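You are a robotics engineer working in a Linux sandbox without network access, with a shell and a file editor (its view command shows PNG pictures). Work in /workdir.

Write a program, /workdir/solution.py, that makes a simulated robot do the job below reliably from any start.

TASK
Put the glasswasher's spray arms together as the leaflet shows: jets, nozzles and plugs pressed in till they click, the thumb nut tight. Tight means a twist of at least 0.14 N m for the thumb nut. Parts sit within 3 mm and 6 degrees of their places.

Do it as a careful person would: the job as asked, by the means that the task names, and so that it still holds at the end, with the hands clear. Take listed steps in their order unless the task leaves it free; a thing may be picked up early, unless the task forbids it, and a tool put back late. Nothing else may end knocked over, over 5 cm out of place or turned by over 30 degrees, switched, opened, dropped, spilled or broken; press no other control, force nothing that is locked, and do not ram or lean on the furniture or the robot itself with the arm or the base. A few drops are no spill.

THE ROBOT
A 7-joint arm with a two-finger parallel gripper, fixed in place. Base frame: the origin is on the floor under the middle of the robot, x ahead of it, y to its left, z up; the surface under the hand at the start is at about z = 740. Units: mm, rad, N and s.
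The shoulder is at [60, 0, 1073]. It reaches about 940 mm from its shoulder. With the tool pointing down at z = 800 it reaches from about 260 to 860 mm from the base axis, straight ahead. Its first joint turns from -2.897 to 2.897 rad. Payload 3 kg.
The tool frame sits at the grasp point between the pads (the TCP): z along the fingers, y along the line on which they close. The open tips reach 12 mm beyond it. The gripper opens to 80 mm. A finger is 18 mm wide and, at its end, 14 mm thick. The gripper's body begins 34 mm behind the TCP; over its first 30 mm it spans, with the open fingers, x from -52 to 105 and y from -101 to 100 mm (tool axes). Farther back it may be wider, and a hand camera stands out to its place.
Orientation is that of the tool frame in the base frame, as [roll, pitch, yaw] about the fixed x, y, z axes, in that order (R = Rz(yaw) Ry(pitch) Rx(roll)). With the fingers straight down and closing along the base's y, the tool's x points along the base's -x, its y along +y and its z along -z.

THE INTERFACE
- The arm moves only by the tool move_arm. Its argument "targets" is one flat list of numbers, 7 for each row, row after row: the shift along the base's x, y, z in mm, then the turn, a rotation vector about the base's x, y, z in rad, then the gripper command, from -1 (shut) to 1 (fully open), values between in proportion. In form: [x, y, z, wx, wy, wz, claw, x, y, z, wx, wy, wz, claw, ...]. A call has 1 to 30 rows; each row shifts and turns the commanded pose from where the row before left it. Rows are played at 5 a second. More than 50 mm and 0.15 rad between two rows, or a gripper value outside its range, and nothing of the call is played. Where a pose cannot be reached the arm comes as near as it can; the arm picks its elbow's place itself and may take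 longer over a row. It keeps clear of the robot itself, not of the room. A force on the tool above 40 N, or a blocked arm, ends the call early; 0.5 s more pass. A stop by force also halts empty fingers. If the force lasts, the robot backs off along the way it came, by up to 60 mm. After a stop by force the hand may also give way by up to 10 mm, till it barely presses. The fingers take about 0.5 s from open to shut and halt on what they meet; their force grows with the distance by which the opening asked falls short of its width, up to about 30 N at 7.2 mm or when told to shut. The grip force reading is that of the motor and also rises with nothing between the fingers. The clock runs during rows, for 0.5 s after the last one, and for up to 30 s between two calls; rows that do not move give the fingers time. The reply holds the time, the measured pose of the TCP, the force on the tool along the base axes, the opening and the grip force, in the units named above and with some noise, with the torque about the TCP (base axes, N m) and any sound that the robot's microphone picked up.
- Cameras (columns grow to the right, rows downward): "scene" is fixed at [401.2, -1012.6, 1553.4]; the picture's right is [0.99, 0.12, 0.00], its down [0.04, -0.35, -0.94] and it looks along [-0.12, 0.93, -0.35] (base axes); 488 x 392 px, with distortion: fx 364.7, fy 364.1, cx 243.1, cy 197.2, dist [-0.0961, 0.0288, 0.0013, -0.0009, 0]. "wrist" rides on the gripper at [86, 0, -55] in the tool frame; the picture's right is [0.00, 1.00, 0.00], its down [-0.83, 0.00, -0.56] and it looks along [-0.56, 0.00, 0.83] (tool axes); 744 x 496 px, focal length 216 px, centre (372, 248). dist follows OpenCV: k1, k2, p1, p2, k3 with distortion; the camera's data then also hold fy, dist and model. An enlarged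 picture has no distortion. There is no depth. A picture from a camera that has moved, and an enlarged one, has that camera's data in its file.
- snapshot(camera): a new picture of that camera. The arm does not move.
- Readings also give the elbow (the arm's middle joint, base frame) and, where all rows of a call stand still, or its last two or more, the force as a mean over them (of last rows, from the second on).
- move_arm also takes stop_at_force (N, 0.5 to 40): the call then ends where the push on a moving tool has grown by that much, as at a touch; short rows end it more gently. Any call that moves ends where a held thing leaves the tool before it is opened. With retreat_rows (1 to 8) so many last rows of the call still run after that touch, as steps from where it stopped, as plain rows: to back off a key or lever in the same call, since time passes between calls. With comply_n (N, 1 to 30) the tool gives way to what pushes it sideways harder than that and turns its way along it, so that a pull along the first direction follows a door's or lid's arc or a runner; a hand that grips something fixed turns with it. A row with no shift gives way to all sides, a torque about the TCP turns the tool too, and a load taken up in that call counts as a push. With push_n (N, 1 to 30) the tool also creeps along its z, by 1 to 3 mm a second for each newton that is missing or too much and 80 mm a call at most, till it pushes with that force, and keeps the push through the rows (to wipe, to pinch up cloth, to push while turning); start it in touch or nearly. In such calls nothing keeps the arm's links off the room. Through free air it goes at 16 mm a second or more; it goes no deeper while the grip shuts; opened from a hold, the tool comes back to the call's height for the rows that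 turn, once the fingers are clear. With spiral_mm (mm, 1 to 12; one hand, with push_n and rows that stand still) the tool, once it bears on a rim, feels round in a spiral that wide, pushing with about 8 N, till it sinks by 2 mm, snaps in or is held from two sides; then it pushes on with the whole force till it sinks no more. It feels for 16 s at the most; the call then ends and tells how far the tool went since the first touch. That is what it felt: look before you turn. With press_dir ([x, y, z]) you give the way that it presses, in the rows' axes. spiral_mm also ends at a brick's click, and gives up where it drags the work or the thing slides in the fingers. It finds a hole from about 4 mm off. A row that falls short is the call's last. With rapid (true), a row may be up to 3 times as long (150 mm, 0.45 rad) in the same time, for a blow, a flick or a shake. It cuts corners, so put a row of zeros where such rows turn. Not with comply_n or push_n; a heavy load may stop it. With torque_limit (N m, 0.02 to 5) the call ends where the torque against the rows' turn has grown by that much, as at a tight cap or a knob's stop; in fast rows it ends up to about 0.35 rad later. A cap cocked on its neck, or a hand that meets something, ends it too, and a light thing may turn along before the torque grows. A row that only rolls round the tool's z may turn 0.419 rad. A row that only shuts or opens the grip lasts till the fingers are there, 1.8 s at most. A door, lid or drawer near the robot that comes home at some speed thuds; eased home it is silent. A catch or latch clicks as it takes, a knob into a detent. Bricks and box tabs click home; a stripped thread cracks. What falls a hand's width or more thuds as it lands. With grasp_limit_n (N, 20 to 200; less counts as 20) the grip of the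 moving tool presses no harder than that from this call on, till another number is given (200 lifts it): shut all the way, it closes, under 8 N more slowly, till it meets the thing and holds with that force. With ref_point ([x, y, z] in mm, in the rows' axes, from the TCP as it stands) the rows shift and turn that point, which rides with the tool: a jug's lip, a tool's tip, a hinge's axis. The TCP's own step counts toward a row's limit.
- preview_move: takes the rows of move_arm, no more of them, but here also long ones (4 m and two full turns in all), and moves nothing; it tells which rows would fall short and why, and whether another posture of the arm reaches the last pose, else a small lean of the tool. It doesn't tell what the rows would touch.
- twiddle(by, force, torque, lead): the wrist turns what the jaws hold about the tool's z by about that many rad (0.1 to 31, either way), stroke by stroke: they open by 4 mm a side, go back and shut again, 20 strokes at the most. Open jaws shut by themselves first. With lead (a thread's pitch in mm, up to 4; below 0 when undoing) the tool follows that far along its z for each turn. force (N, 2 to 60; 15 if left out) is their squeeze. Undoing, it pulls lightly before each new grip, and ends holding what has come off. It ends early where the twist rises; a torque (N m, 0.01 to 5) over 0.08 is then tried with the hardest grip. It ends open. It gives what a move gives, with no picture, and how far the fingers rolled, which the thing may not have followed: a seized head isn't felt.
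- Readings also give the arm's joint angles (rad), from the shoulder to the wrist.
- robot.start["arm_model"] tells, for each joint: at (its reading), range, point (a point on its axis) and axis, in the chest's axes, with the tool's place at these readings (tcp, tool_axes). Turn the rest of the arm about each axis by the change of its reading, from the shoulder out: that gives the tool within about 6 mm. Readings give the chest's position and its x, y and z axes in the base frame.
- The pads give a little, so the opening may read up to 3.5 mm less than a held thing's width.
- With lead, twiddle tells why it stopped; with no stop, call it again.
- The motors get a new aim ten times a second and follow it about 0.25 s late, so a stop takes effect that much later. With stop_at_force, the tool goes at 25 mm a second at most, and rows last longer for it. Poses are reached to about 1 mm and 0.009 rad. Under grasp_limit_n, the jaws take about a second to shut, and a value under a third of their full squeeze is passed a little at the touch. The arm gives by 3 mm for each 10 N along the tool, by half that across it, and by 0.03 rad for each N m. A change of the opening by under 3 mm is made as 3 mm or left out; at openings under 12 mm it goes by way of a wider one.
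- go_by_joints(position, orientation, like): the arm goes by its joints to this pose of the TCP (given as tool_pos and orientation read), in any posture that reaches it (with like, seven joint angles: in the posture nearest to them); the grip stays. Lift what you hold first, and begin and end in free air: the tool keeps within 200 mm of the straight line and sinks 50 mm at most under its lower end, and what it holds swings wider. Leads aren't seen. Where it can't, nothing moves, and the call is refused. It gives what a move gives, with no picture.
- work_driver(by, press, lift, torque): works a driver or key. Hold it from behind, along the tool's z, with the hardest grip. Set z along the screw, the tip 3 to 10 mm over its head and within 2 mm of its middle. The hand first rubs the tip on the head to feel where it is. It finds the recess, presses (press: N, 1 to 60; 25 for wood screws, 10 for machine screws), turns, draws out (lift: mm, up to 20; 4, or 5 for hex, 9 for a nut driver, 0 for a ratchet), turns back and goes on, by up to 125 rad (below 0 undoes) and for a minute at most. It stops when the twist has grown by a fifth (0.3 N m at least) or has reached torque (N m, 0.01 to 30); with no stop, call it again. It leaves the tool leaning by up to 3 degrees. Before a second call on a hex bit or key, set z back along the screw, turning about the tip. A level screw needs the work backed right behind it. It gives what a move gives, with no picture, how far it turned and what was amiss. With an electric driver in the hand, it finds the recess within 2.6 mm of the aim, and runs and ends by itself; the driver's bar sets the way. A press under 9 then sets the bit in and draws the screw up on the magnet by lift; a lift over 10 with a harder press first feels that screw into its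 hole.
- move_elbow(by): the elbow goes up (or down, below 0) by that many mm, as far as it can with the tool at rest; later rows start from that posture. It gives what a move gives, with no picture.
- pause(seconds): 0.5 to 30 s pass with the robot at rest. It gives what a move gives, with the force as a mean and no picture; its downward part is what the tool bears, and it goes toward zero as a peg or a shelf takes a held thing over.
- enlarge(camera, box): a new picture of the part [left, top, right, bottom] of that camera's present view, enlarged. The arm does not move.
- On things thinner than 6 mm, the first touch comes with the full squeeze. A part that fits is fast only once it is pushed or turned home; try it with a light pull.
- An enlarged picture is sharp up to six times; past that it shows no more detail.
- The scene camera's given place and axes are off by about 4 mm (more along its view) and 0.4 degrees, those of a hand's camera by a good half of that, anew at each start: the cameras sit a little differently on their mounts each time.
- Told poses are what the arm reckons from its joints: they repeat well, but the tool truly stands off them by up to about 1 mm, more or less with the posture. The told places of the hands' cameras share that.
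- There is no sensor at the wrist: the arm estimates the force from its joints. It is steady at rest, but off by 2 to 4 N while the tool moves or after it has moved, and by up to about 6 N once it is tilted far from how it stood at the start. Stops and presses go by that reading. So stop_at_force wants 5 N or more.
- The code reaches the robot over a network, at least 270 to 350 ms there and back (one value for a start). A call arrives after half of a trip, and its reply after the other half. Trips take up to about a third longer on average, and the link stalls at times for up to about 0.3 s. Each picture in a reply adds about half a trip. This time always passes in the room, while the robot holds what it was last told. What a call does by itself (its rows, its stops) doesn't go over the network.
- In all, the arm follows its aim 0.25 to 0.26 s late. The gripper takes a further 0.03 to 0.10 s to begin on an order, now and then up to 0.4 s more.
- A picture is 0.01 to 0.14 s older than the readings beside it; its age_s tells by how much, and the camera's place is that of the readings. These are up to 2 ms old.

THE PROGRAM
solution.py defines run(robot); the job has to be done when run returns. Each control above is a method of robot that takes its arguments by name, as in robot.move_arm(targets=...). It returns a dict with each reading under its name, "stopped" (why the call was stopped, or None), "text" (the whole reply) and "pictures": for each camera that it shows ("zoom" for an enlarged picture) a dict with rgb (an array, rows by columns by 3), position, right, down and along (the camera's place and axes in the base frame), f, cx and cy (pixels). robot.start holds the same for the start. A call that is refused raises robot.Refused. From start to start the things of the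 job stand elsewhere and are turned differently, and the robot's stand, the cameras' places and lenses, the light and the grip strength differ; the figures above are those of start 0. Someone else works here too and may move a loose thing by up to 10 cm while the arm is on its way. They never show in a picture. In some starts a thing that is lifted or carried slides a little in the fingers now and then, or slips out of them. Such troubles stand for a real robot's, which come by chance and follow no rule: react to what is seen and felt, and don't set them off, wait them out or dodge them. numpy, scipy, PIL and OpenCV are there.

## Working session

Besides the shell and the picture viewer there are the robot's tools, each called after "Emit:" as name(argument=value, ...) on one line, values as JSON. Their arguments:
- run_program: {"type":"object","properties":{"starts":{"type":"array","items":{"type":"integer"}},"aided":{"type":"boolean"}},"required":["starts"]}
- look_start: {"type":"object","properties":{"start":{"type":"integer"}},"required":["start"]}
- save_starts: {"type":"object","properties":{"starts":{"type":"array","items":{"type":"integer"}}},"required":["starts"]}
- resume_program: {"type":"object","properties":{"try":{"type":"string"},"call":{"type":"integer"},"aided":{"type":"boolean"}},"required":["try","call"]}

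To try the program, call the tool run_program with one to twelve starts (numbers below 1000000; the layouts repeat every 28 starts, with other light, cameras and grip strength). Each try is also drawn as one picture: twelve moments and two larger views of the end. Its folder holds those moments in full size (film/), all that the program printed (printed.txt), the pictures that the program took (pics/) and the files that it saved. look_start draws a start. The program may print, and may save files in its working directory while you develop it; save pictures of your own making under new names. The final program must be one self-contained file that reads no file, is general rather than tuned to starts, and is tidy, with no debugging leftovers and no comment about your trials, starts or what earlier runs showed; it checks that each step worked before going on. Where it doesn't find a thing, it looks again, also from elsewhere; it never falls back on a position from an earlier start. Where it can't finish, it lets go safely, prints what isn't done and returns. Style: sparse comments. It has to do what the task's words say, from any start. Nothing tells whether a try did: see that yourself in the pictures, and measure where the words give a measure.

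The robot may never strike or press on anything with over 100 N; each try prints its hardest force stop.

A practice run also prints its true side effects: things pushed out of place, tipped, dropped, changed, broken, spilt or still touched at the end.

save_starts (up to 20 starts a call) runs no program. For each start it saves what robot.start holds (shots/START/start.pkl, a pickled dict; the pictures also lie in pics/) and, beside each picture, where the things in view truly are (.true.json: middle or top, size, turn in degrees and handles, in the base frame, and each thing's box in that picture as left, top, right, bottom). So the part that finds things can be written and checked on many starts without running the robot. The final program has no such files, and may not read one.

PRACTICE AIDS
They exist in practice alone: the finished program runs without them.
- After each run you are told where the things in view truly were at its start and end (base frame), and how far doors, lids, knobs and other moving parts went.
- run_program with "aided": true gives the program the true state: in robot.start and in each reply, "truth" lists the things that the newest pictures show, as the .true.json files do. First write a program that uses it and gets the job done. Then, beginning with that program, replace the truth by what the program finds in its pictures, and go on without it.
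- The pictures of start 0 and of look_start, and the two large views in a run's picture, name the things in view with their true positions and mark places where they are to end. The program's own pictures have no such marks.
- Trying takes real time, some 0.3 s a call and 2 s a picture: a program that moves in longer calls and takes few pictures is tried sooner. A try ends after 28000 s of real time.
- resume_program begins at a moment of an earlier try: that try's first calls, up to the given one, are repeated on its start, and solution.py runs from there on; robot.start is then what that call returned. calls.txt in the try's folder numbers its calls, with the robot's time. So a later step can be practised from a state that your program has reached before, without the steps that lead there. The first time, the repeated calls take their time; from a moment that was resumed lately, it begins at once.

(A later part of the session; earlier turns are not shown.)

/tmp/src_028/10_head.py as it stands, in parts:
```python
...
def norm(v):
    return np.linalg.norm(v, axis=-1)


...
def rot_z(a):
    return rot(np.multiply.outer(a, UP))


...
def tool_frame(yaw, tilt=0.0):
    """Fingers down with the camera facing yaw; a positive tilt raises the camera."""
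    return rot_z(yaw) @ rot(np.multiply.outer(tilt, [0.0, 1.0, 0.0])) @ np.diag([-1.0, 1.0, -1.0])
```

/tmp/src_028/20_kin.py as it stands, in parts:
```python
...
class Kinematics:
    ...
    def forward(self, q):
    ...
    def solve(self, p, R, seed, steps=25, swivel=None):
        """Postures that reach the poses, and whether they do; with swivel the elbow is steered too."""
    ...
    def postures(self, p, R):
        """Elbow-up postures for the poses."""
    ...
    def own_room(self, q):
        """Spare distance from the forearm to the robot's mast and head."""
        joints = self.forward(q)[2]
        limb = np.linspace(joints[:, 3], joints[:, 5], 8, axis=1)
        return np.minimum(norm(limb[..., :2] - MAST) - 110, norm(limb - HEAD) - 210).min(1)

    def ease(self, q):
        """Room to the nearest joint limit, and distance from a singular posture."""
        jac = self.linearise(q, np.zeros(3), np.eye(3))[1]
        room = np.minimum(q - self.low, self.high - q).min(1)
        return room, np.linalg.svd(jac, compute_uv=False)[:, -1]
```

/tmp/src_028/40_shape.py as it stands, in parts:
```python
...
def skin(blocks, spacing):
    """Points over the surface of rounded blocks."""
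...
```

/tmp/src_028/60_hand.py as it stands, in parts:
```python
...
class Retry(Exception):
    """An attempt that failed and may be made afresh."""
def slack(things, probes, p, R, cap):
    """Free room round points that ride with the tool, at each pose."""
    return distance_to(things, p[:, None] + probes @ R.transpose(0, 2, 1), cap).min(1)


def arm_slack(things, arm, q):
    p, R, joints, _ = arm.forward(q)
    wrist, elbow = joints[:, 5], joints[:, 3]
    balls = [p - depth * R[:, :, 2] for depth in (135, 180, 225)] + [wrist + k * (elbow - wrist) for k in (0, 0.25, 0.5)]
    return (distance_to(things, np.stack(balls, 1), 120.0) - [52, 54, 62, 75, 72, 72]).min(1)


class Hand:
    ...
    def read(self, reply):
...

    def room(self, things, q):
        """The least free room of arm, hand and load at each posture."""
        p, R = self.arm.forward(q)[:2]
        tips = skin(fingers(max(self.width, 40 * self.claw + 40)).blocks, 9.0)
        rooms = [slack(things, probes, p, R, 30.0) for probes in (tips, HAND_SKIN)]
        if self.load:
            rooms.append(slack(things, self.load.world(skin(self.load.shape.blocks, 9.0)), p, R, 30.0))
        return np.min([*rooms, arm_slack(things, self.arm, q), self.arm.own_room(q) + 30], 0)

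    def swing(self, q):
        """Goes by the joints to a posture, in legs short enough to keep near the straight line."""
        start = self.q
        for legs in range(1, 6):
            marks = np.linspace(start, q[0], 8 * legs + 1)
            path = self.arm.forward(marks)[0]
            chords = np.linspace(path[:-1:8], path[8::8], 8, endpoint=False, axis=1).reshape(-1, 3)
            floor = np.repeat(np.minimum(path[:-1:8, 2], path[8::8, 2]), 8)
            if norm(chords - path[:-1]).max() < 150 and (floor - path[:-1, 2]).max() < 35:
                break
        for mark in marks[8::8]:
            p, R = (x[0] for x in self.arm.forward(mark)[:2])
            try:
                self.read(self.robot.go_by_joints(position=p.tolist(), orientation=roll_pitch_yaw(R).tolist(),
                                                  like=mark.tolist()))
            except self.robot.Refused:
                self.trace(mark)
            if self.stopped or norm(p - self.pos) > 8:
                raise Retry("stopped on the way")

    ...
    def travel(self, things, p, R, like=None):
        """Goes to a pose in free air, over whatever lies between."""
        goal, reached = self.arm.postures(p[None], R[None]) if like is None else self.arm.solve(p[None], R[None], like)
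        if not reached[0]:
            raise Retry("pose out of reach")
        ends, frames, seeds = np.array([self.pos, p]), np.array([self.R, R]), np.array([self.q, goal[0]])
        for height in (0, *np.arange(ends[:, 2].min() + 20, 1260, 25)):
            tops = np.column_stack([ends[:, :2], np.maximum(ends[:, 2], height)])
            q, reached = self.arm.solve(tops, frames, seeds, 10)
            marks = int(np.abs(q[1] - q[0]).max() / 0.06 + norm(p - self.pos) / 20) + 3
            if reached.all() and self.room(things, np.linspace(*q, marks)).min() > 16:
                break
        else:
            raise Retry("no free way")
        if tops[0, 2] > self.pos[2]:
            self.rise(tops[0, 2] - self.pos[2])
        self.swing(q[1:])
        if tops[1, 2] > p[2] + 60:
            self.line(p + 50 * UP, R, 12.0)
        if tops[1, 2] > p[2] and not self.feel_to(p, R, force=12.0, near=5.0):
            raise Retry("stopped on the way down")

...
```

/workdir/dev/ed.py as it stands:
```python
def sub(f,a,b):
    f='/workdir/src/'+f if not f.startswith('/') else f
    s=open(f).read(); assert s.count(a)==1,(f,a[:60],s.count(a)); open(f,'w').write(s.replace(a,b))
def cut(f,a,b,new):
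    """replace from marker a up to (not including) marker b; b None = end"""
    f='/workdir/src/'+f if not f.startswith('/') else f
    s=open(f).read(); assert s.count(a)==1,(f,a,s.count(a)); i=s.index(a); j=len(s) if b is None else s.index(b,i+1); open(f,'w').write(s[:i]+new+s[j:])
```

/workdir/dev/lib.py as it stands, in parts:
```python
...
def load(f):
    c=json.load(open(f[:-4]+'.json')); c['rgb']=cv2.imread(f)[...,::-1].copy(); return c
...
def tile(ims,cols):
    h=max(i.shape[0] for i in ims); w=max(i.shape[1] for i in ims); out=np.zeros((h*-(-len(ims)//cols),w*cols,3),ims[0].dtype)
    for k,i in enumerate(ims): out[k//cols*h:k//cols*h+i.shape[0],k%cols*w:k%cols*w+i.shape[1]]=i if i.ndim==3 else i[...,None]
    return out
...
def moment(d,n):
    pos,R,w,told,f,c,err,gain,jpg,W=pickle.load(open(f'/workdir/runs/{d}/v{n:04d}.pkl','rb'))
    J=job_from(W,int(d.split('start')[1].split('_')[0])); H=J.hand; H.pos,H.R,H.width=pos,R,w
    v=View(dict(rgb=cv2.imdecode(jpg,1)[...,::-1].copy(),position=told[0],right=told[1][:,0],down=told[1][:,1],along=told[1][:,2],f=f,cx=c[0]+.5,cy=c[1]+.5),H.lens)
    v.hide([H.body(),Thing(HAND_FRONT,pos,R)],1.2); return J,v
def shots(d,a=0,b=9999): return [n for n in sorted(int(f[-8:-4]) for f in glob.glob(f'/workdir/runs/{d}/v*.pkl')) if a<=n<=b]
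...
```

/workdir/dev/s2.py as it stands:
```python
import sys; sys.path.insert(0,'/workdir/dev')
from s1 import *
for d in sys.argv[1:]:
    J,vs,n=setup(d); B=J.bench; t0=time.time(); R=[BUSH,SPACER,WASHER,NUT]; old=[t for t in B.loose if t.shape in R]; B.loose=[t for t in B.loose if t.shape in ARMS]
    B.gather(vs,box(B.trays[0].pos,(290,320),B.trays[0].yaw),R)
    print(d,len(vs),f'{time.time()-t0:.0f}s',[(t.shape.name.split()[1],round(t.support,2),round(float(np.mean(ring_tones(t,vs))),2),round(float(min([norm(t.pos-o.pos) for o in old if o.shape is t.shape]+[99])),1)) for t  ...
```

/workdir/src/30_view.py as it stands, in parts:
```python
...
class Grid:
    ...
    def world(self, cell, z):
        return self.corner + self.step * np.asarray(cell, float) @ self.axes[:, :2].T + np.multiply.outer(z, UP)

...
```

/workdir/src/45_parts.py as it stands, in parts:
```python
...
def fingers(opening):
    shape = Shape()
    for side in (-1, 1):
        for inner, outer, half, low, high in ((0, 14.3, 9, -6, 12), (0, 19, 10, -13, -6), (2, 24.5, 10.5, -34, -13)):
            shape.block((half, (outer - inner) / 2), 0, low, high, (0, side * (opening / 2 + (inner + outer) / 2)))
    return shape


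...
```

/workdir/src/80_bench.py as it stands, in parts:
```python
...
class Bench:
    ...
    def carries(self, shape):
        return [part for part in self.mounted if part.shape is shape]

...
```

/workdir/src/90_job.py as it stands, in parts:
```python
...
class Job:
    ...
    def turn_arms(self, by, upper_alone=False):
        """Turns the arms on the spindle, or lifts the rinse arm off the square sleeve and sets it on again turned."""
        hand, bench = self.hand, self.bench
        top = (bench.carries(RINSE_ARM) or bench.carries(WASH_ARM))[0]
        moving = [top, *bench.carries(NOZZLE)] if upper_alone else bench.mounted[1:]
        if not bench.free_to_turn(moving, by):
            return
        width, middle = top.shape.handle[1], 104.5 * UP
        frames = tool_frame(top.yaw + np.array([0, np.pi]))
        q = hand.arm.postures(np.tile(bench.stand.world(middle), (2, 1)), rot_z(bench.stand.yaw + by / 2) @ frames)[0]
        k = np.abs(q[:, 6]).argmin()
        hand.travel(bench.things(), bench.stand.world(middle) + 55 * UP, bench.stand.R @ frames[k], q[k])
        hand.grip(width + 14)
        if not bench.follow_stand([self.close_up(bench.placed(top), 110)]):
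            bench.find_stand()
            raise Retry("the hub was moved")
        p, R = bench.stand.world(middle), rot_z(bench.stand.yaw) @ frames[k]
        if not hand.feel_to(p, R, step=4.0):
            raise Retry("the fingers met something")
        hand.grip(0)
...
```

```bash
cd /workdir; ls runs/029_start16 runs/029_start16/film; grep -E "^\[(7[0-9]|8[0-4])\]" runs/028_start16/full.txt | cut -c1-130
```

```text
runs/029_start16:
calls.txt
film
film.png
pics
printed.txt
solution.py
w.png

runs/029_start16/film:
00_0s.png
01_11s.png
02_25s.png
03_71s.png
04_81s.png
05_93s.png
06_105s.png
07_117s.png
08_134s.png
09_162s.png
10_185s.png
11_206s.png
[70] 153.4 [408.4 575.1 765.2] F[ 1.7 -0.3  2.1] M[0.1  0.04 0.15] w26.8 
[71] 154.7 [408.3 575.1 765. ] F[ 2.1 -0.3  1.7] M[0.16 0.1  0.12] w19.4 
[72] 156.3 [408.5 574.8 778.7] F[-0.1  1.7  2.7] M[ 0.06 -0.21  0.21] w19.4 
[73] 157.8 [407.6 574.7 829.5] F[ 2.6  0.7 -2. ] M[0.04 0.36 0.2 ] w19.4 
[74] 160.4 [ 24.7 599.6 894.9] F[2.3 0.3 0. ] M[0.02 0.32 0.06] w19.4 
[75] 161.7 [ 24.8 599.6 894.7] F[1.7 0.7 0.4] M[-0.05  0.25 -0.03] w31.4 
[76] 163.0 [ 24.7 599.6 894.7] F[1.7 0.7 0.4] M[-0.05  0.25 -0.03] w0.0 
[77] 164.9 [ 30.9 508.4 980.3] F[ 1.5 -1.9  1. ] M[0.14 0.15 0.1 ] w0.0 
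[79] 169.1 [-52.6 580.9 983.8] F[1.8 0.2 1.8] M[-0.1   0.28  0.02] w0.0 
[81] 175.7 [104.1 598.4 984.8] F[-0.1  0.6  1.3] M[-0.08 -0.07 -0.03] w0.0 
[83] 178.8 [ 32.4 642.6 993.9] F[2.2 2.5 1.3] M[-0.11  0.25  0.02] w0.0 
```

View /workdir/runs/029_start16/film.png

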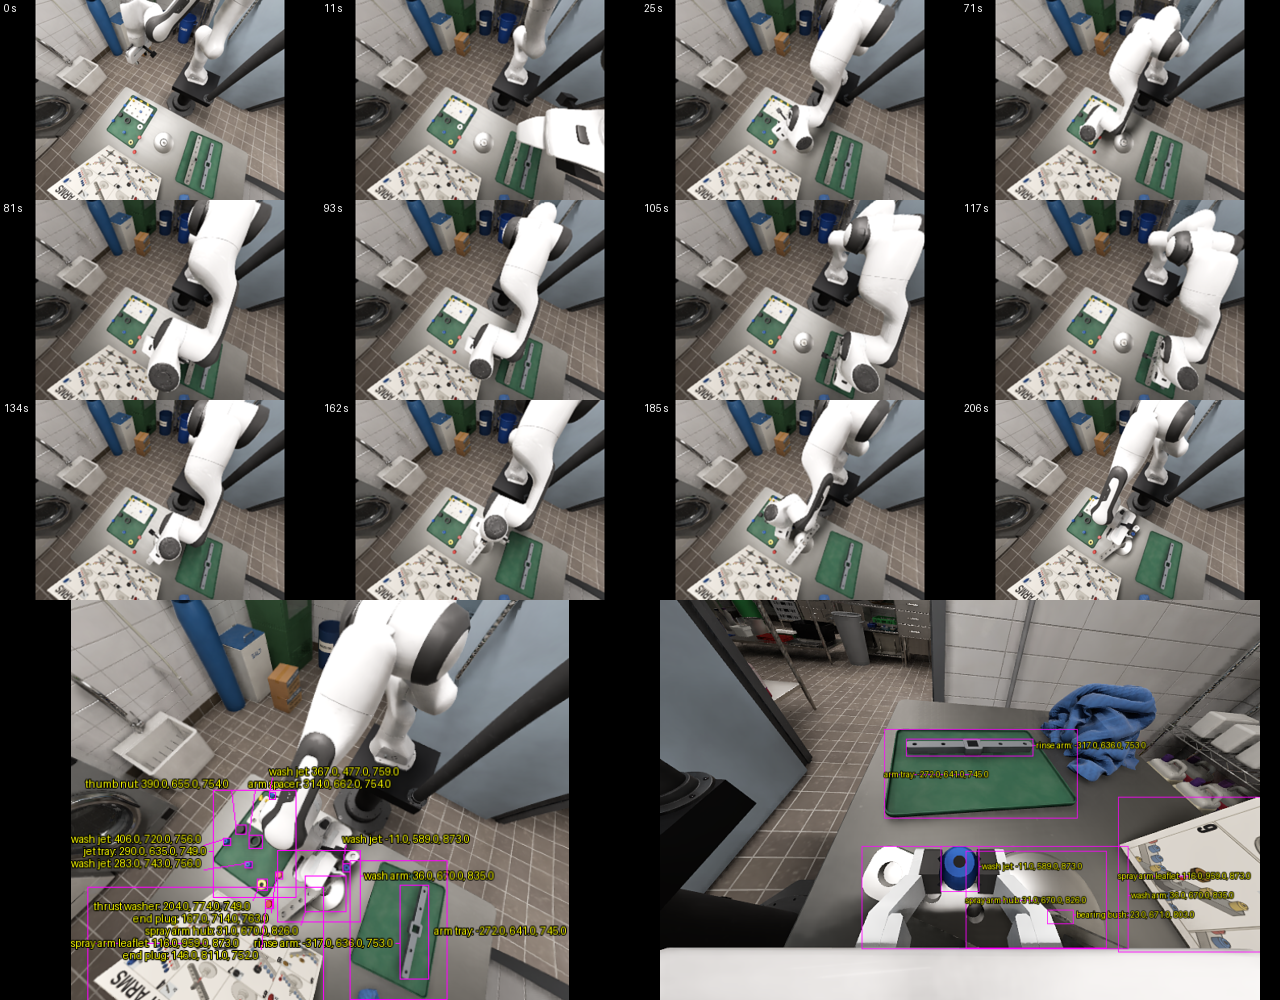

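```bash
cd /workdir; cat > /tmp/e1.py <<'E'
exec(open('/workdir/dev/ed.py').read())
cut('60_hand.py','    def room(self','    def swing','''    def has_room(self, things, q, margin):
        """Whether hand and load keep a margin, and the arm keeps clear, at all the postures."""
        p, R = self.arm.forward(q)[:2]
        probes = [skin(fingers(max(self.width, 40 * self.claw + 40)).blocks, 9.0), HAND_SKIN]
        if self.load:
            probes.append(self.load.world(skin(self.load.shape.blocks, 9.0)))
        return (arm_slack(things, self.arm, q).min() > 16 and self.arm.own_room(q).min() > -14
                and all(slack(things, points, p, R, margin + 1).min() > margin for points in probes))

''')
sub('60_hand.py','''    def swing(self, q):''','''    def swing(self, q, least):''')
sub('60_hand.py','for legs in range(1, 6):','for legs in range(least, 6):')
cut('60_hand.py','        for height in (0, *np','        if tops[0, 2] > self.pos[2]','''        # A hand that tips over on its way needs more room than one that keeps its slant.
        tipping = np.arccos(np.clip(R[:, 2] @ self.R[:, 2], -1, 1))
        for margin, height in itertools.product((16 + 35 * tipping, 16), (0, *np.arange(ends[:, 2].min() + 20, 1260, 25))):
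            tops = np.column_stack([ends[:, :2], np.maximum(ends[:, 2], height)])
            q, reached = self.arm.solve(tops, frames, seeds, 10)
            marks = int(np.abs(q[1] - q[0]).max() / 0.06 + norm(p - self.pos) / 20) + 3
            if reached.all() and self.has_room(things, np.linspace(*q, marks), margin):
                break
        else:
            raise Retry("no free way")
''')
sub('60_hand.py','self.swing(q[1:])','self.swing(q[1:], 2 if self.load and tipping > 1 else 1)')
sub('90_job.py','''        q = hand.arm.postures(np.tile(bench.stand.world(middle), (2, 1)), rot_z(bench.stand.yaw + by / 2) @ frames)[0]
        k = np.abs(q[:, 6]).argmin()
''','''        q, reached = hand.arm.postures(np.tile(bench.stand.world(middle), (2, 1)), rot_z(bench.stand.yaw + by / 2) @ frames)
        k = (np.abs(q[:, 6]) + 9 * ~reached).argmin()
''')
E
python3 /tmp/e1.py; grep -n "room(\|swing" dev/trace.py src/*.py | grep -v own_room; cat > /tmp/a2.py <<'E'
exec(open('/workdir/dev/lib.py').read())
d='028_start24'; n=shots(d,700,739)[-1]
J,v=moment(d,n); hand,bench=J.hand,J.bench; by=.8
top = (bench.carries(RINSE_ARM) or bench.carries(WASH_ARM))[0]; middle=104.5*UP
frames = tool_frame(top.yaw + np.array([0, np.pi]))
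q, reached = hand.arm.postures(np.tile(bench.stand.world(middle), (2, 1)), rot_z(bench.stand.yaw + by / 2) @ frames)
print(q,reached,bench.stand.yaw,hand.arm.low,hand.arm.high)
for k in (0,1): print(hand.arm.solve((bench.stand.world(middle) + 55 * UP)[None], (bench.stand.R @ frames[k])[None], q[k]))
E
OMP_NUM_THREADS=1 python3 /tmp/a2.py
```

```text
src/60_hand.py:79:    def has_room(self, things, q, margin):
src/60_hand.py:88:    def swing(self, q, least):
src/60_hand.py:130:            if reached.all() and self.has_room(things, np.linspace(*q, marks), margin):
src/60_hand.py:136:        self.swing(q[1:], 2 if self.load and tipping > 1 else 1)
src/70_find.py:269:    guesses += [(free, slide, swing) for swing in (0, 0.3, -0.3)[:3 if shape.profile else 1] for slide in (0, 4, 8, 12)]
src/70_find.py:271:    for spread, slide, swing in guesses:
src/70_find.py:272:        guess = Thing(shape, start.pos - slide * UP, rot(swing * side) @ start.R)
[[ 0.97  0.4   0.    2.19  0.    0.56 -1.4 ]
 [ 1.08  0.4  -0.11  2.19  0.08  0.56  1.69]] [ True  True] 0.3967376175611728 [-2.86 -1.73 -2.86  0.1  -2.86 -0.58 -3.65] [2.86 1.73 2.86 3.04 2.86 3.12 2.08]
(array([[ 1.05,  0.28, -0.08,  2.18,  0.03,  0.68, -1.02]]), array([ True]))
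(array([[ 1.24,  0.29, -0.27,  2.18,  0.12,  0.68,  2.05]]), array([False]))
```

```bash
cd /workdir; cat > /tmp/e1.py <<'E'
exec(open('/workdir/dev/ed.py').read())
sub('90_job.py','k = (np.abs(q[:, 6]) + 9 * ~reached).argmin()','k = (hand.arm.ease(q)[0] * reached - 0.1 * np.abs(q[:, 6])).argmax()')
sub('90_job.py','k = (hand.arm.ease(q)[0] * reached - 0.1 * np.abs(q[:, 6])).argmax()','k = (np.minimum(q - hand.arm.low, hand.arm.high - q)[:, 6] * reached).argmax()')
E
python3 /tmp/e1.py; (cd runs; OMP_NUM_THREADS=1 python3 ../dev/s2.py 027_start5* 027_start6* 027_start70 > /tmp/o1 &  OMP_NUM_THREADS=1 python3 ../dev/s1.py 027_start7[1-5] 027_start91 > /tmp/o2; wait); sed 's/np.float[0-9]*//g' /tmp/o1 /tmp/o2; dev/build.sh; cat dev/trace.py | head -80
```

```text
027_start58 6 7s [('bush', (0.89), 1.0, 0.5), ('spacer', (0.92), 0.83, 0.4), ('washer', (0.89), 1.0, 0.6), ('nut', (0.85), 0.83, 0.2)]
027_start66 6 6s [('bush', (0.9), 1.0, 0.1), ('spacer', (0.93), 0.92, 0.1), ('washer', (0.9), 1.0, 0.3), ('nut', (0.92), 0.83, 0.3)]
027_start67 6 7s [('bush', (0.85), 1.0, 0.5), ('spacer', (0.86), 1.0, 0.1), ('washer', (0.87), 0.83, 2.1), ('nut', (0.86), 0.93, 0.2)]
027_start68 6 7s [('bush', (0.87), 1.0, 0.2), ('spacer', (0.92), 1.0, 0.3), ('washer', (0.86), 1.0, 0.4), ('nut', (0.89), 1.0, 0.5)]
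027_start69 6 23s [('bush', (0.8), 1.0, 0.8), ('spacer', (0.83), 0.97, 0.1), ('washer', (0.86), 0.92, 0.3), ('nut', (0.77), 0.89, 0.6)]
027_start70 6 32s [('bush', (0.74), 1.0, 0.2), ('spacer', (0.83), 0.88, 0.1), ('washer', (0.9), 1.0, 0.2), ('nut', (0.82), 0.83, 0.2)]
027_start71 6 22s missing [] [] weak []
027_start72 6 25s missing [] [] weak []
027_start73 6 25s missing [] [] weak []
027_start74 6 23s missing [] [] weak ['nozzle [584. 139. 757.] t0 s0.76']
027_start75 6 18s missing [] [] weak []
027_start91 6 19s missing [] [] weak []


# ---- development tracing
import pickle, time, traceback, functools
np.set_printoptions(precision=2, suppress=True, linewidth=220)
_L = []
def log(*a):
    if not _L: _L.append(open('log.txt', 'w'))
    print(*a, file=_L[0], flush=True)
def _nm(t): return getattr(t.shape, 'name', 'x')
def _ds(t): return f"{_nm(t)} {t.pos.round(1)} t{np.degrees(np.arccos(np.clip(t.axis[2], -1, 1))):.0f} s{t.support:.2f}"
_S = SimpleNamespace(n=0, clock=0, calls=0, job=None, pics=0)
def _wrap(cls, name, after=None, before=None):
    f = getattr(cls, name)
    @functools.wraps(f)
    def g(self, *a, **k):
        b = before(self, *a, **k) if before else None; t = time.process_time()
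        try: r = f(self, *a, **k)
        except Retry as e:
            if not getattr(e, 'told', 0): log(f'[{_S.calls}] RETRY in {name}: {e} | {_S.job.hand.pos} w{_S.job.hand.width} {_S.job.hand.stopped}'); e.told = 1
            raise
        if after:
            m = after(self, r, b, *a, **k)
            if m: log(f'[{_S.calls}] {name}:', m, f'({time.process_time() - t:.0f}s)' if time.process_time() - t > 3 else '')
        return r
    setattr(cls, name, g)
def _read(self, r, b, reply):
    _S.calls += 1; _S.clock = reply.get('clock', 0)
    if len(_L) < 2: log('start'); _L.append(open('full.txt', 'w'))
    print(f'[{_S.calls}] {_S.clock} {self.pos} F{self.force} M{np.array(reply.get("moment", 0))} w{self.width} {(self.stopped or "")[:40]}', file=_L[1], flush=True)
    h = [l for l in reply.get('text', '').split('\n') if 'heard' in l]
    if self.stopped or h or 'rolled' in self.text: return f'{self.pos} F{self.force} w{self.width} {(self.stopped or "")[:70]} {h or ""}'
_wrap(Hand, 'read', _read)
def _look(self, v, b, *a, **k):
    _S.calls += 1; v.n = _S.calls
    pickle.dump((self.pos, self.R, self.width, v.told, v.f, v.centre, self.lens.error, self.lens.gain, cv2.imencode('.jpg', v.raw[..., ::-1], [1, 97])[1], _world()), open(f'v{v.n:04d}.pkl', 'wb'))
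_SH = {**{s: s.name for s in (*KIT, HUB)}, TRAY: 'tray', RACK: 'rack', LEAFLET: 'leaflet', TABLE.shape: 'table'}
def _pk(t): return t and (_SH.get(t.shape, t.shape.blocks), t.pos, t.R)
def _world():
    B = _S.job.bench
    return dict(fixtures=[_pk(t) for t in B.fixtures], loose=[_pk(t) for t in B.loose], mounted=[_pk(t) for t in B.mounted], stand=_pk(B.stand), load=_pk(B.hand.load), wanted={s.name: n for s, n in B.wanted.items()}, q=B.hand.q, err=B.hand.lens.error, gain=B.hand.lens.gain)
_wrap(Hand, 'look', _look)
def _survey(self, r, b):
    pickle.dump(_world(), open('world.pkl', 'wb'))
    return f'clock {_S.clock} cal {self.hand.lens.error} rack s{self.rack.support:.2f} hub {self.stand.pos} s{self.stand.support:.2f} fixtures {len(self.fixtures)} missing {[s.name for s in KIT if self.missing(s)]}\n  ' + '\n  '.join(_ds(t) for t in self.loose)
_wrap(Bench, 'survey', _survey)
_wrap(Bench, 'scan', lambda s, r, b, m, h, *a: f'{m} {h} new: {[_ds(t) for t in s.loose if t not in b]} gone: {[_ds(t) for t in b if t not in s.loose]}', lambda s, *a: s.loose[:])
_wrap(Bench, 'follow_loose', lambda s, r, b, p, v: f'{r} d{p.pos - b.pos} a{np.degrees(norm(rotvec(p.R @ b.R.T))):.1f} s{p.support:.2f}', lambda s, p, v: p.copy())
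_wrap(Bench, 'follow_stand', lambda s, r, b, *a: f'{r} d{s.stand.pos - b.pos} r{np.degrees(rotvec(s.stand.R @ b.R.T))} s{s.stand.support:.2f}', lambda s, *a: s.stand.copy())
_wrap(Bench, 'find_stand', lambda s, r, b: _ds(s.stand))
def _tl(R): return round(np.degrees(np.arctan2(R[2, 0], -R[2, 2])))
_wrap(Job, 'next_plan', lambda s, p, b, *a: f'===== clock {_S.clock} {_ds(p.part)} cost {p.cost:.2f} w{p.grip.width:.0f} tilts {_tl(p.part.R @ p.take_turn)}/{_tl(p.target.R @ p.held.R.T)} held {p.held.pos.round(0)} lift {p.lift} seat {p.seat.pos[:2].round(0) if p.seat else None} at {p.target.pos.round(0)}')
_wrap(Job, 'take', lambda s, r, b: f'w{s.hand.width}')
_wrap(Job, 'look_past_load', lambda s, r, b, v: f'd{s.hand.load.pos - s.gripped.pos} r{np.degrees(rotvec(s.hand.load.R @ s.gripped.R.T))[1]:.1f} s{s.hand.load.support:.2f}')
_wrap(Job, 'lower_in', lambda s, r, b, e, n: f'{r} {n} height {s.height_over(s.plan.seat):.1f} F{s.hand.force}')
_wrap(Job, 'press_home', lambda s, r, b, seat: f'{s.hand.clicks > b} {_nm(seat)} {seat.pos[:2].round(0)}', lambda s, seat: s.hand.clicks)
_wrap(Job, 'bring')
_wrap(Job, 'turn_arms', lambda s, r, b, by, **k: f'{by:.2f} {k} yaw {s.bench.stand.yaw:.2f}')
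_wrap(Chooser, 'slide', lambda s, r, b, p: f'{_ds(p)} {r and r[1]}')
_wrap(Job, 'drag', lambda s, r, b, p: 'done')
_wrap(Job, 'seated', lambda s, r, b, *a: f'{r} {_ds(_S.fit)} d{_S.fit.pos - s.bench.placed(a[0]).pos}')
_wrap(Job, 'screw_down', lambda s, r, b: s.hand.text.replace('\n', ' | ')[:500])
_wrap(Hand, 'trace', lambda s, r, b, q: 'REFUSED go_by_joints')
_wrap(Window, 'fit', lambda s, r, b, *a, **k: setattr(_S, 'fit', r))
_fit = fit
def fit(*a, **k): _S.fit = _fit(*a, **k); return _S.fit
for _n in ('set_down', 'mount', 'put_back'): _wrap(Job, _n)
_init = Job.__init__
def _new(self, robot): _S.job = self; _S.calls = -1; _init(self, robot)
Job.__init__ = _new
_run = run
def run(robot):
    try: _run(robot)
    except Exception: log(traceback.format_exc()); print('EXCEPTION')
    log('END clock', _S.clock, 'cpu', round(time.process_time()))
```

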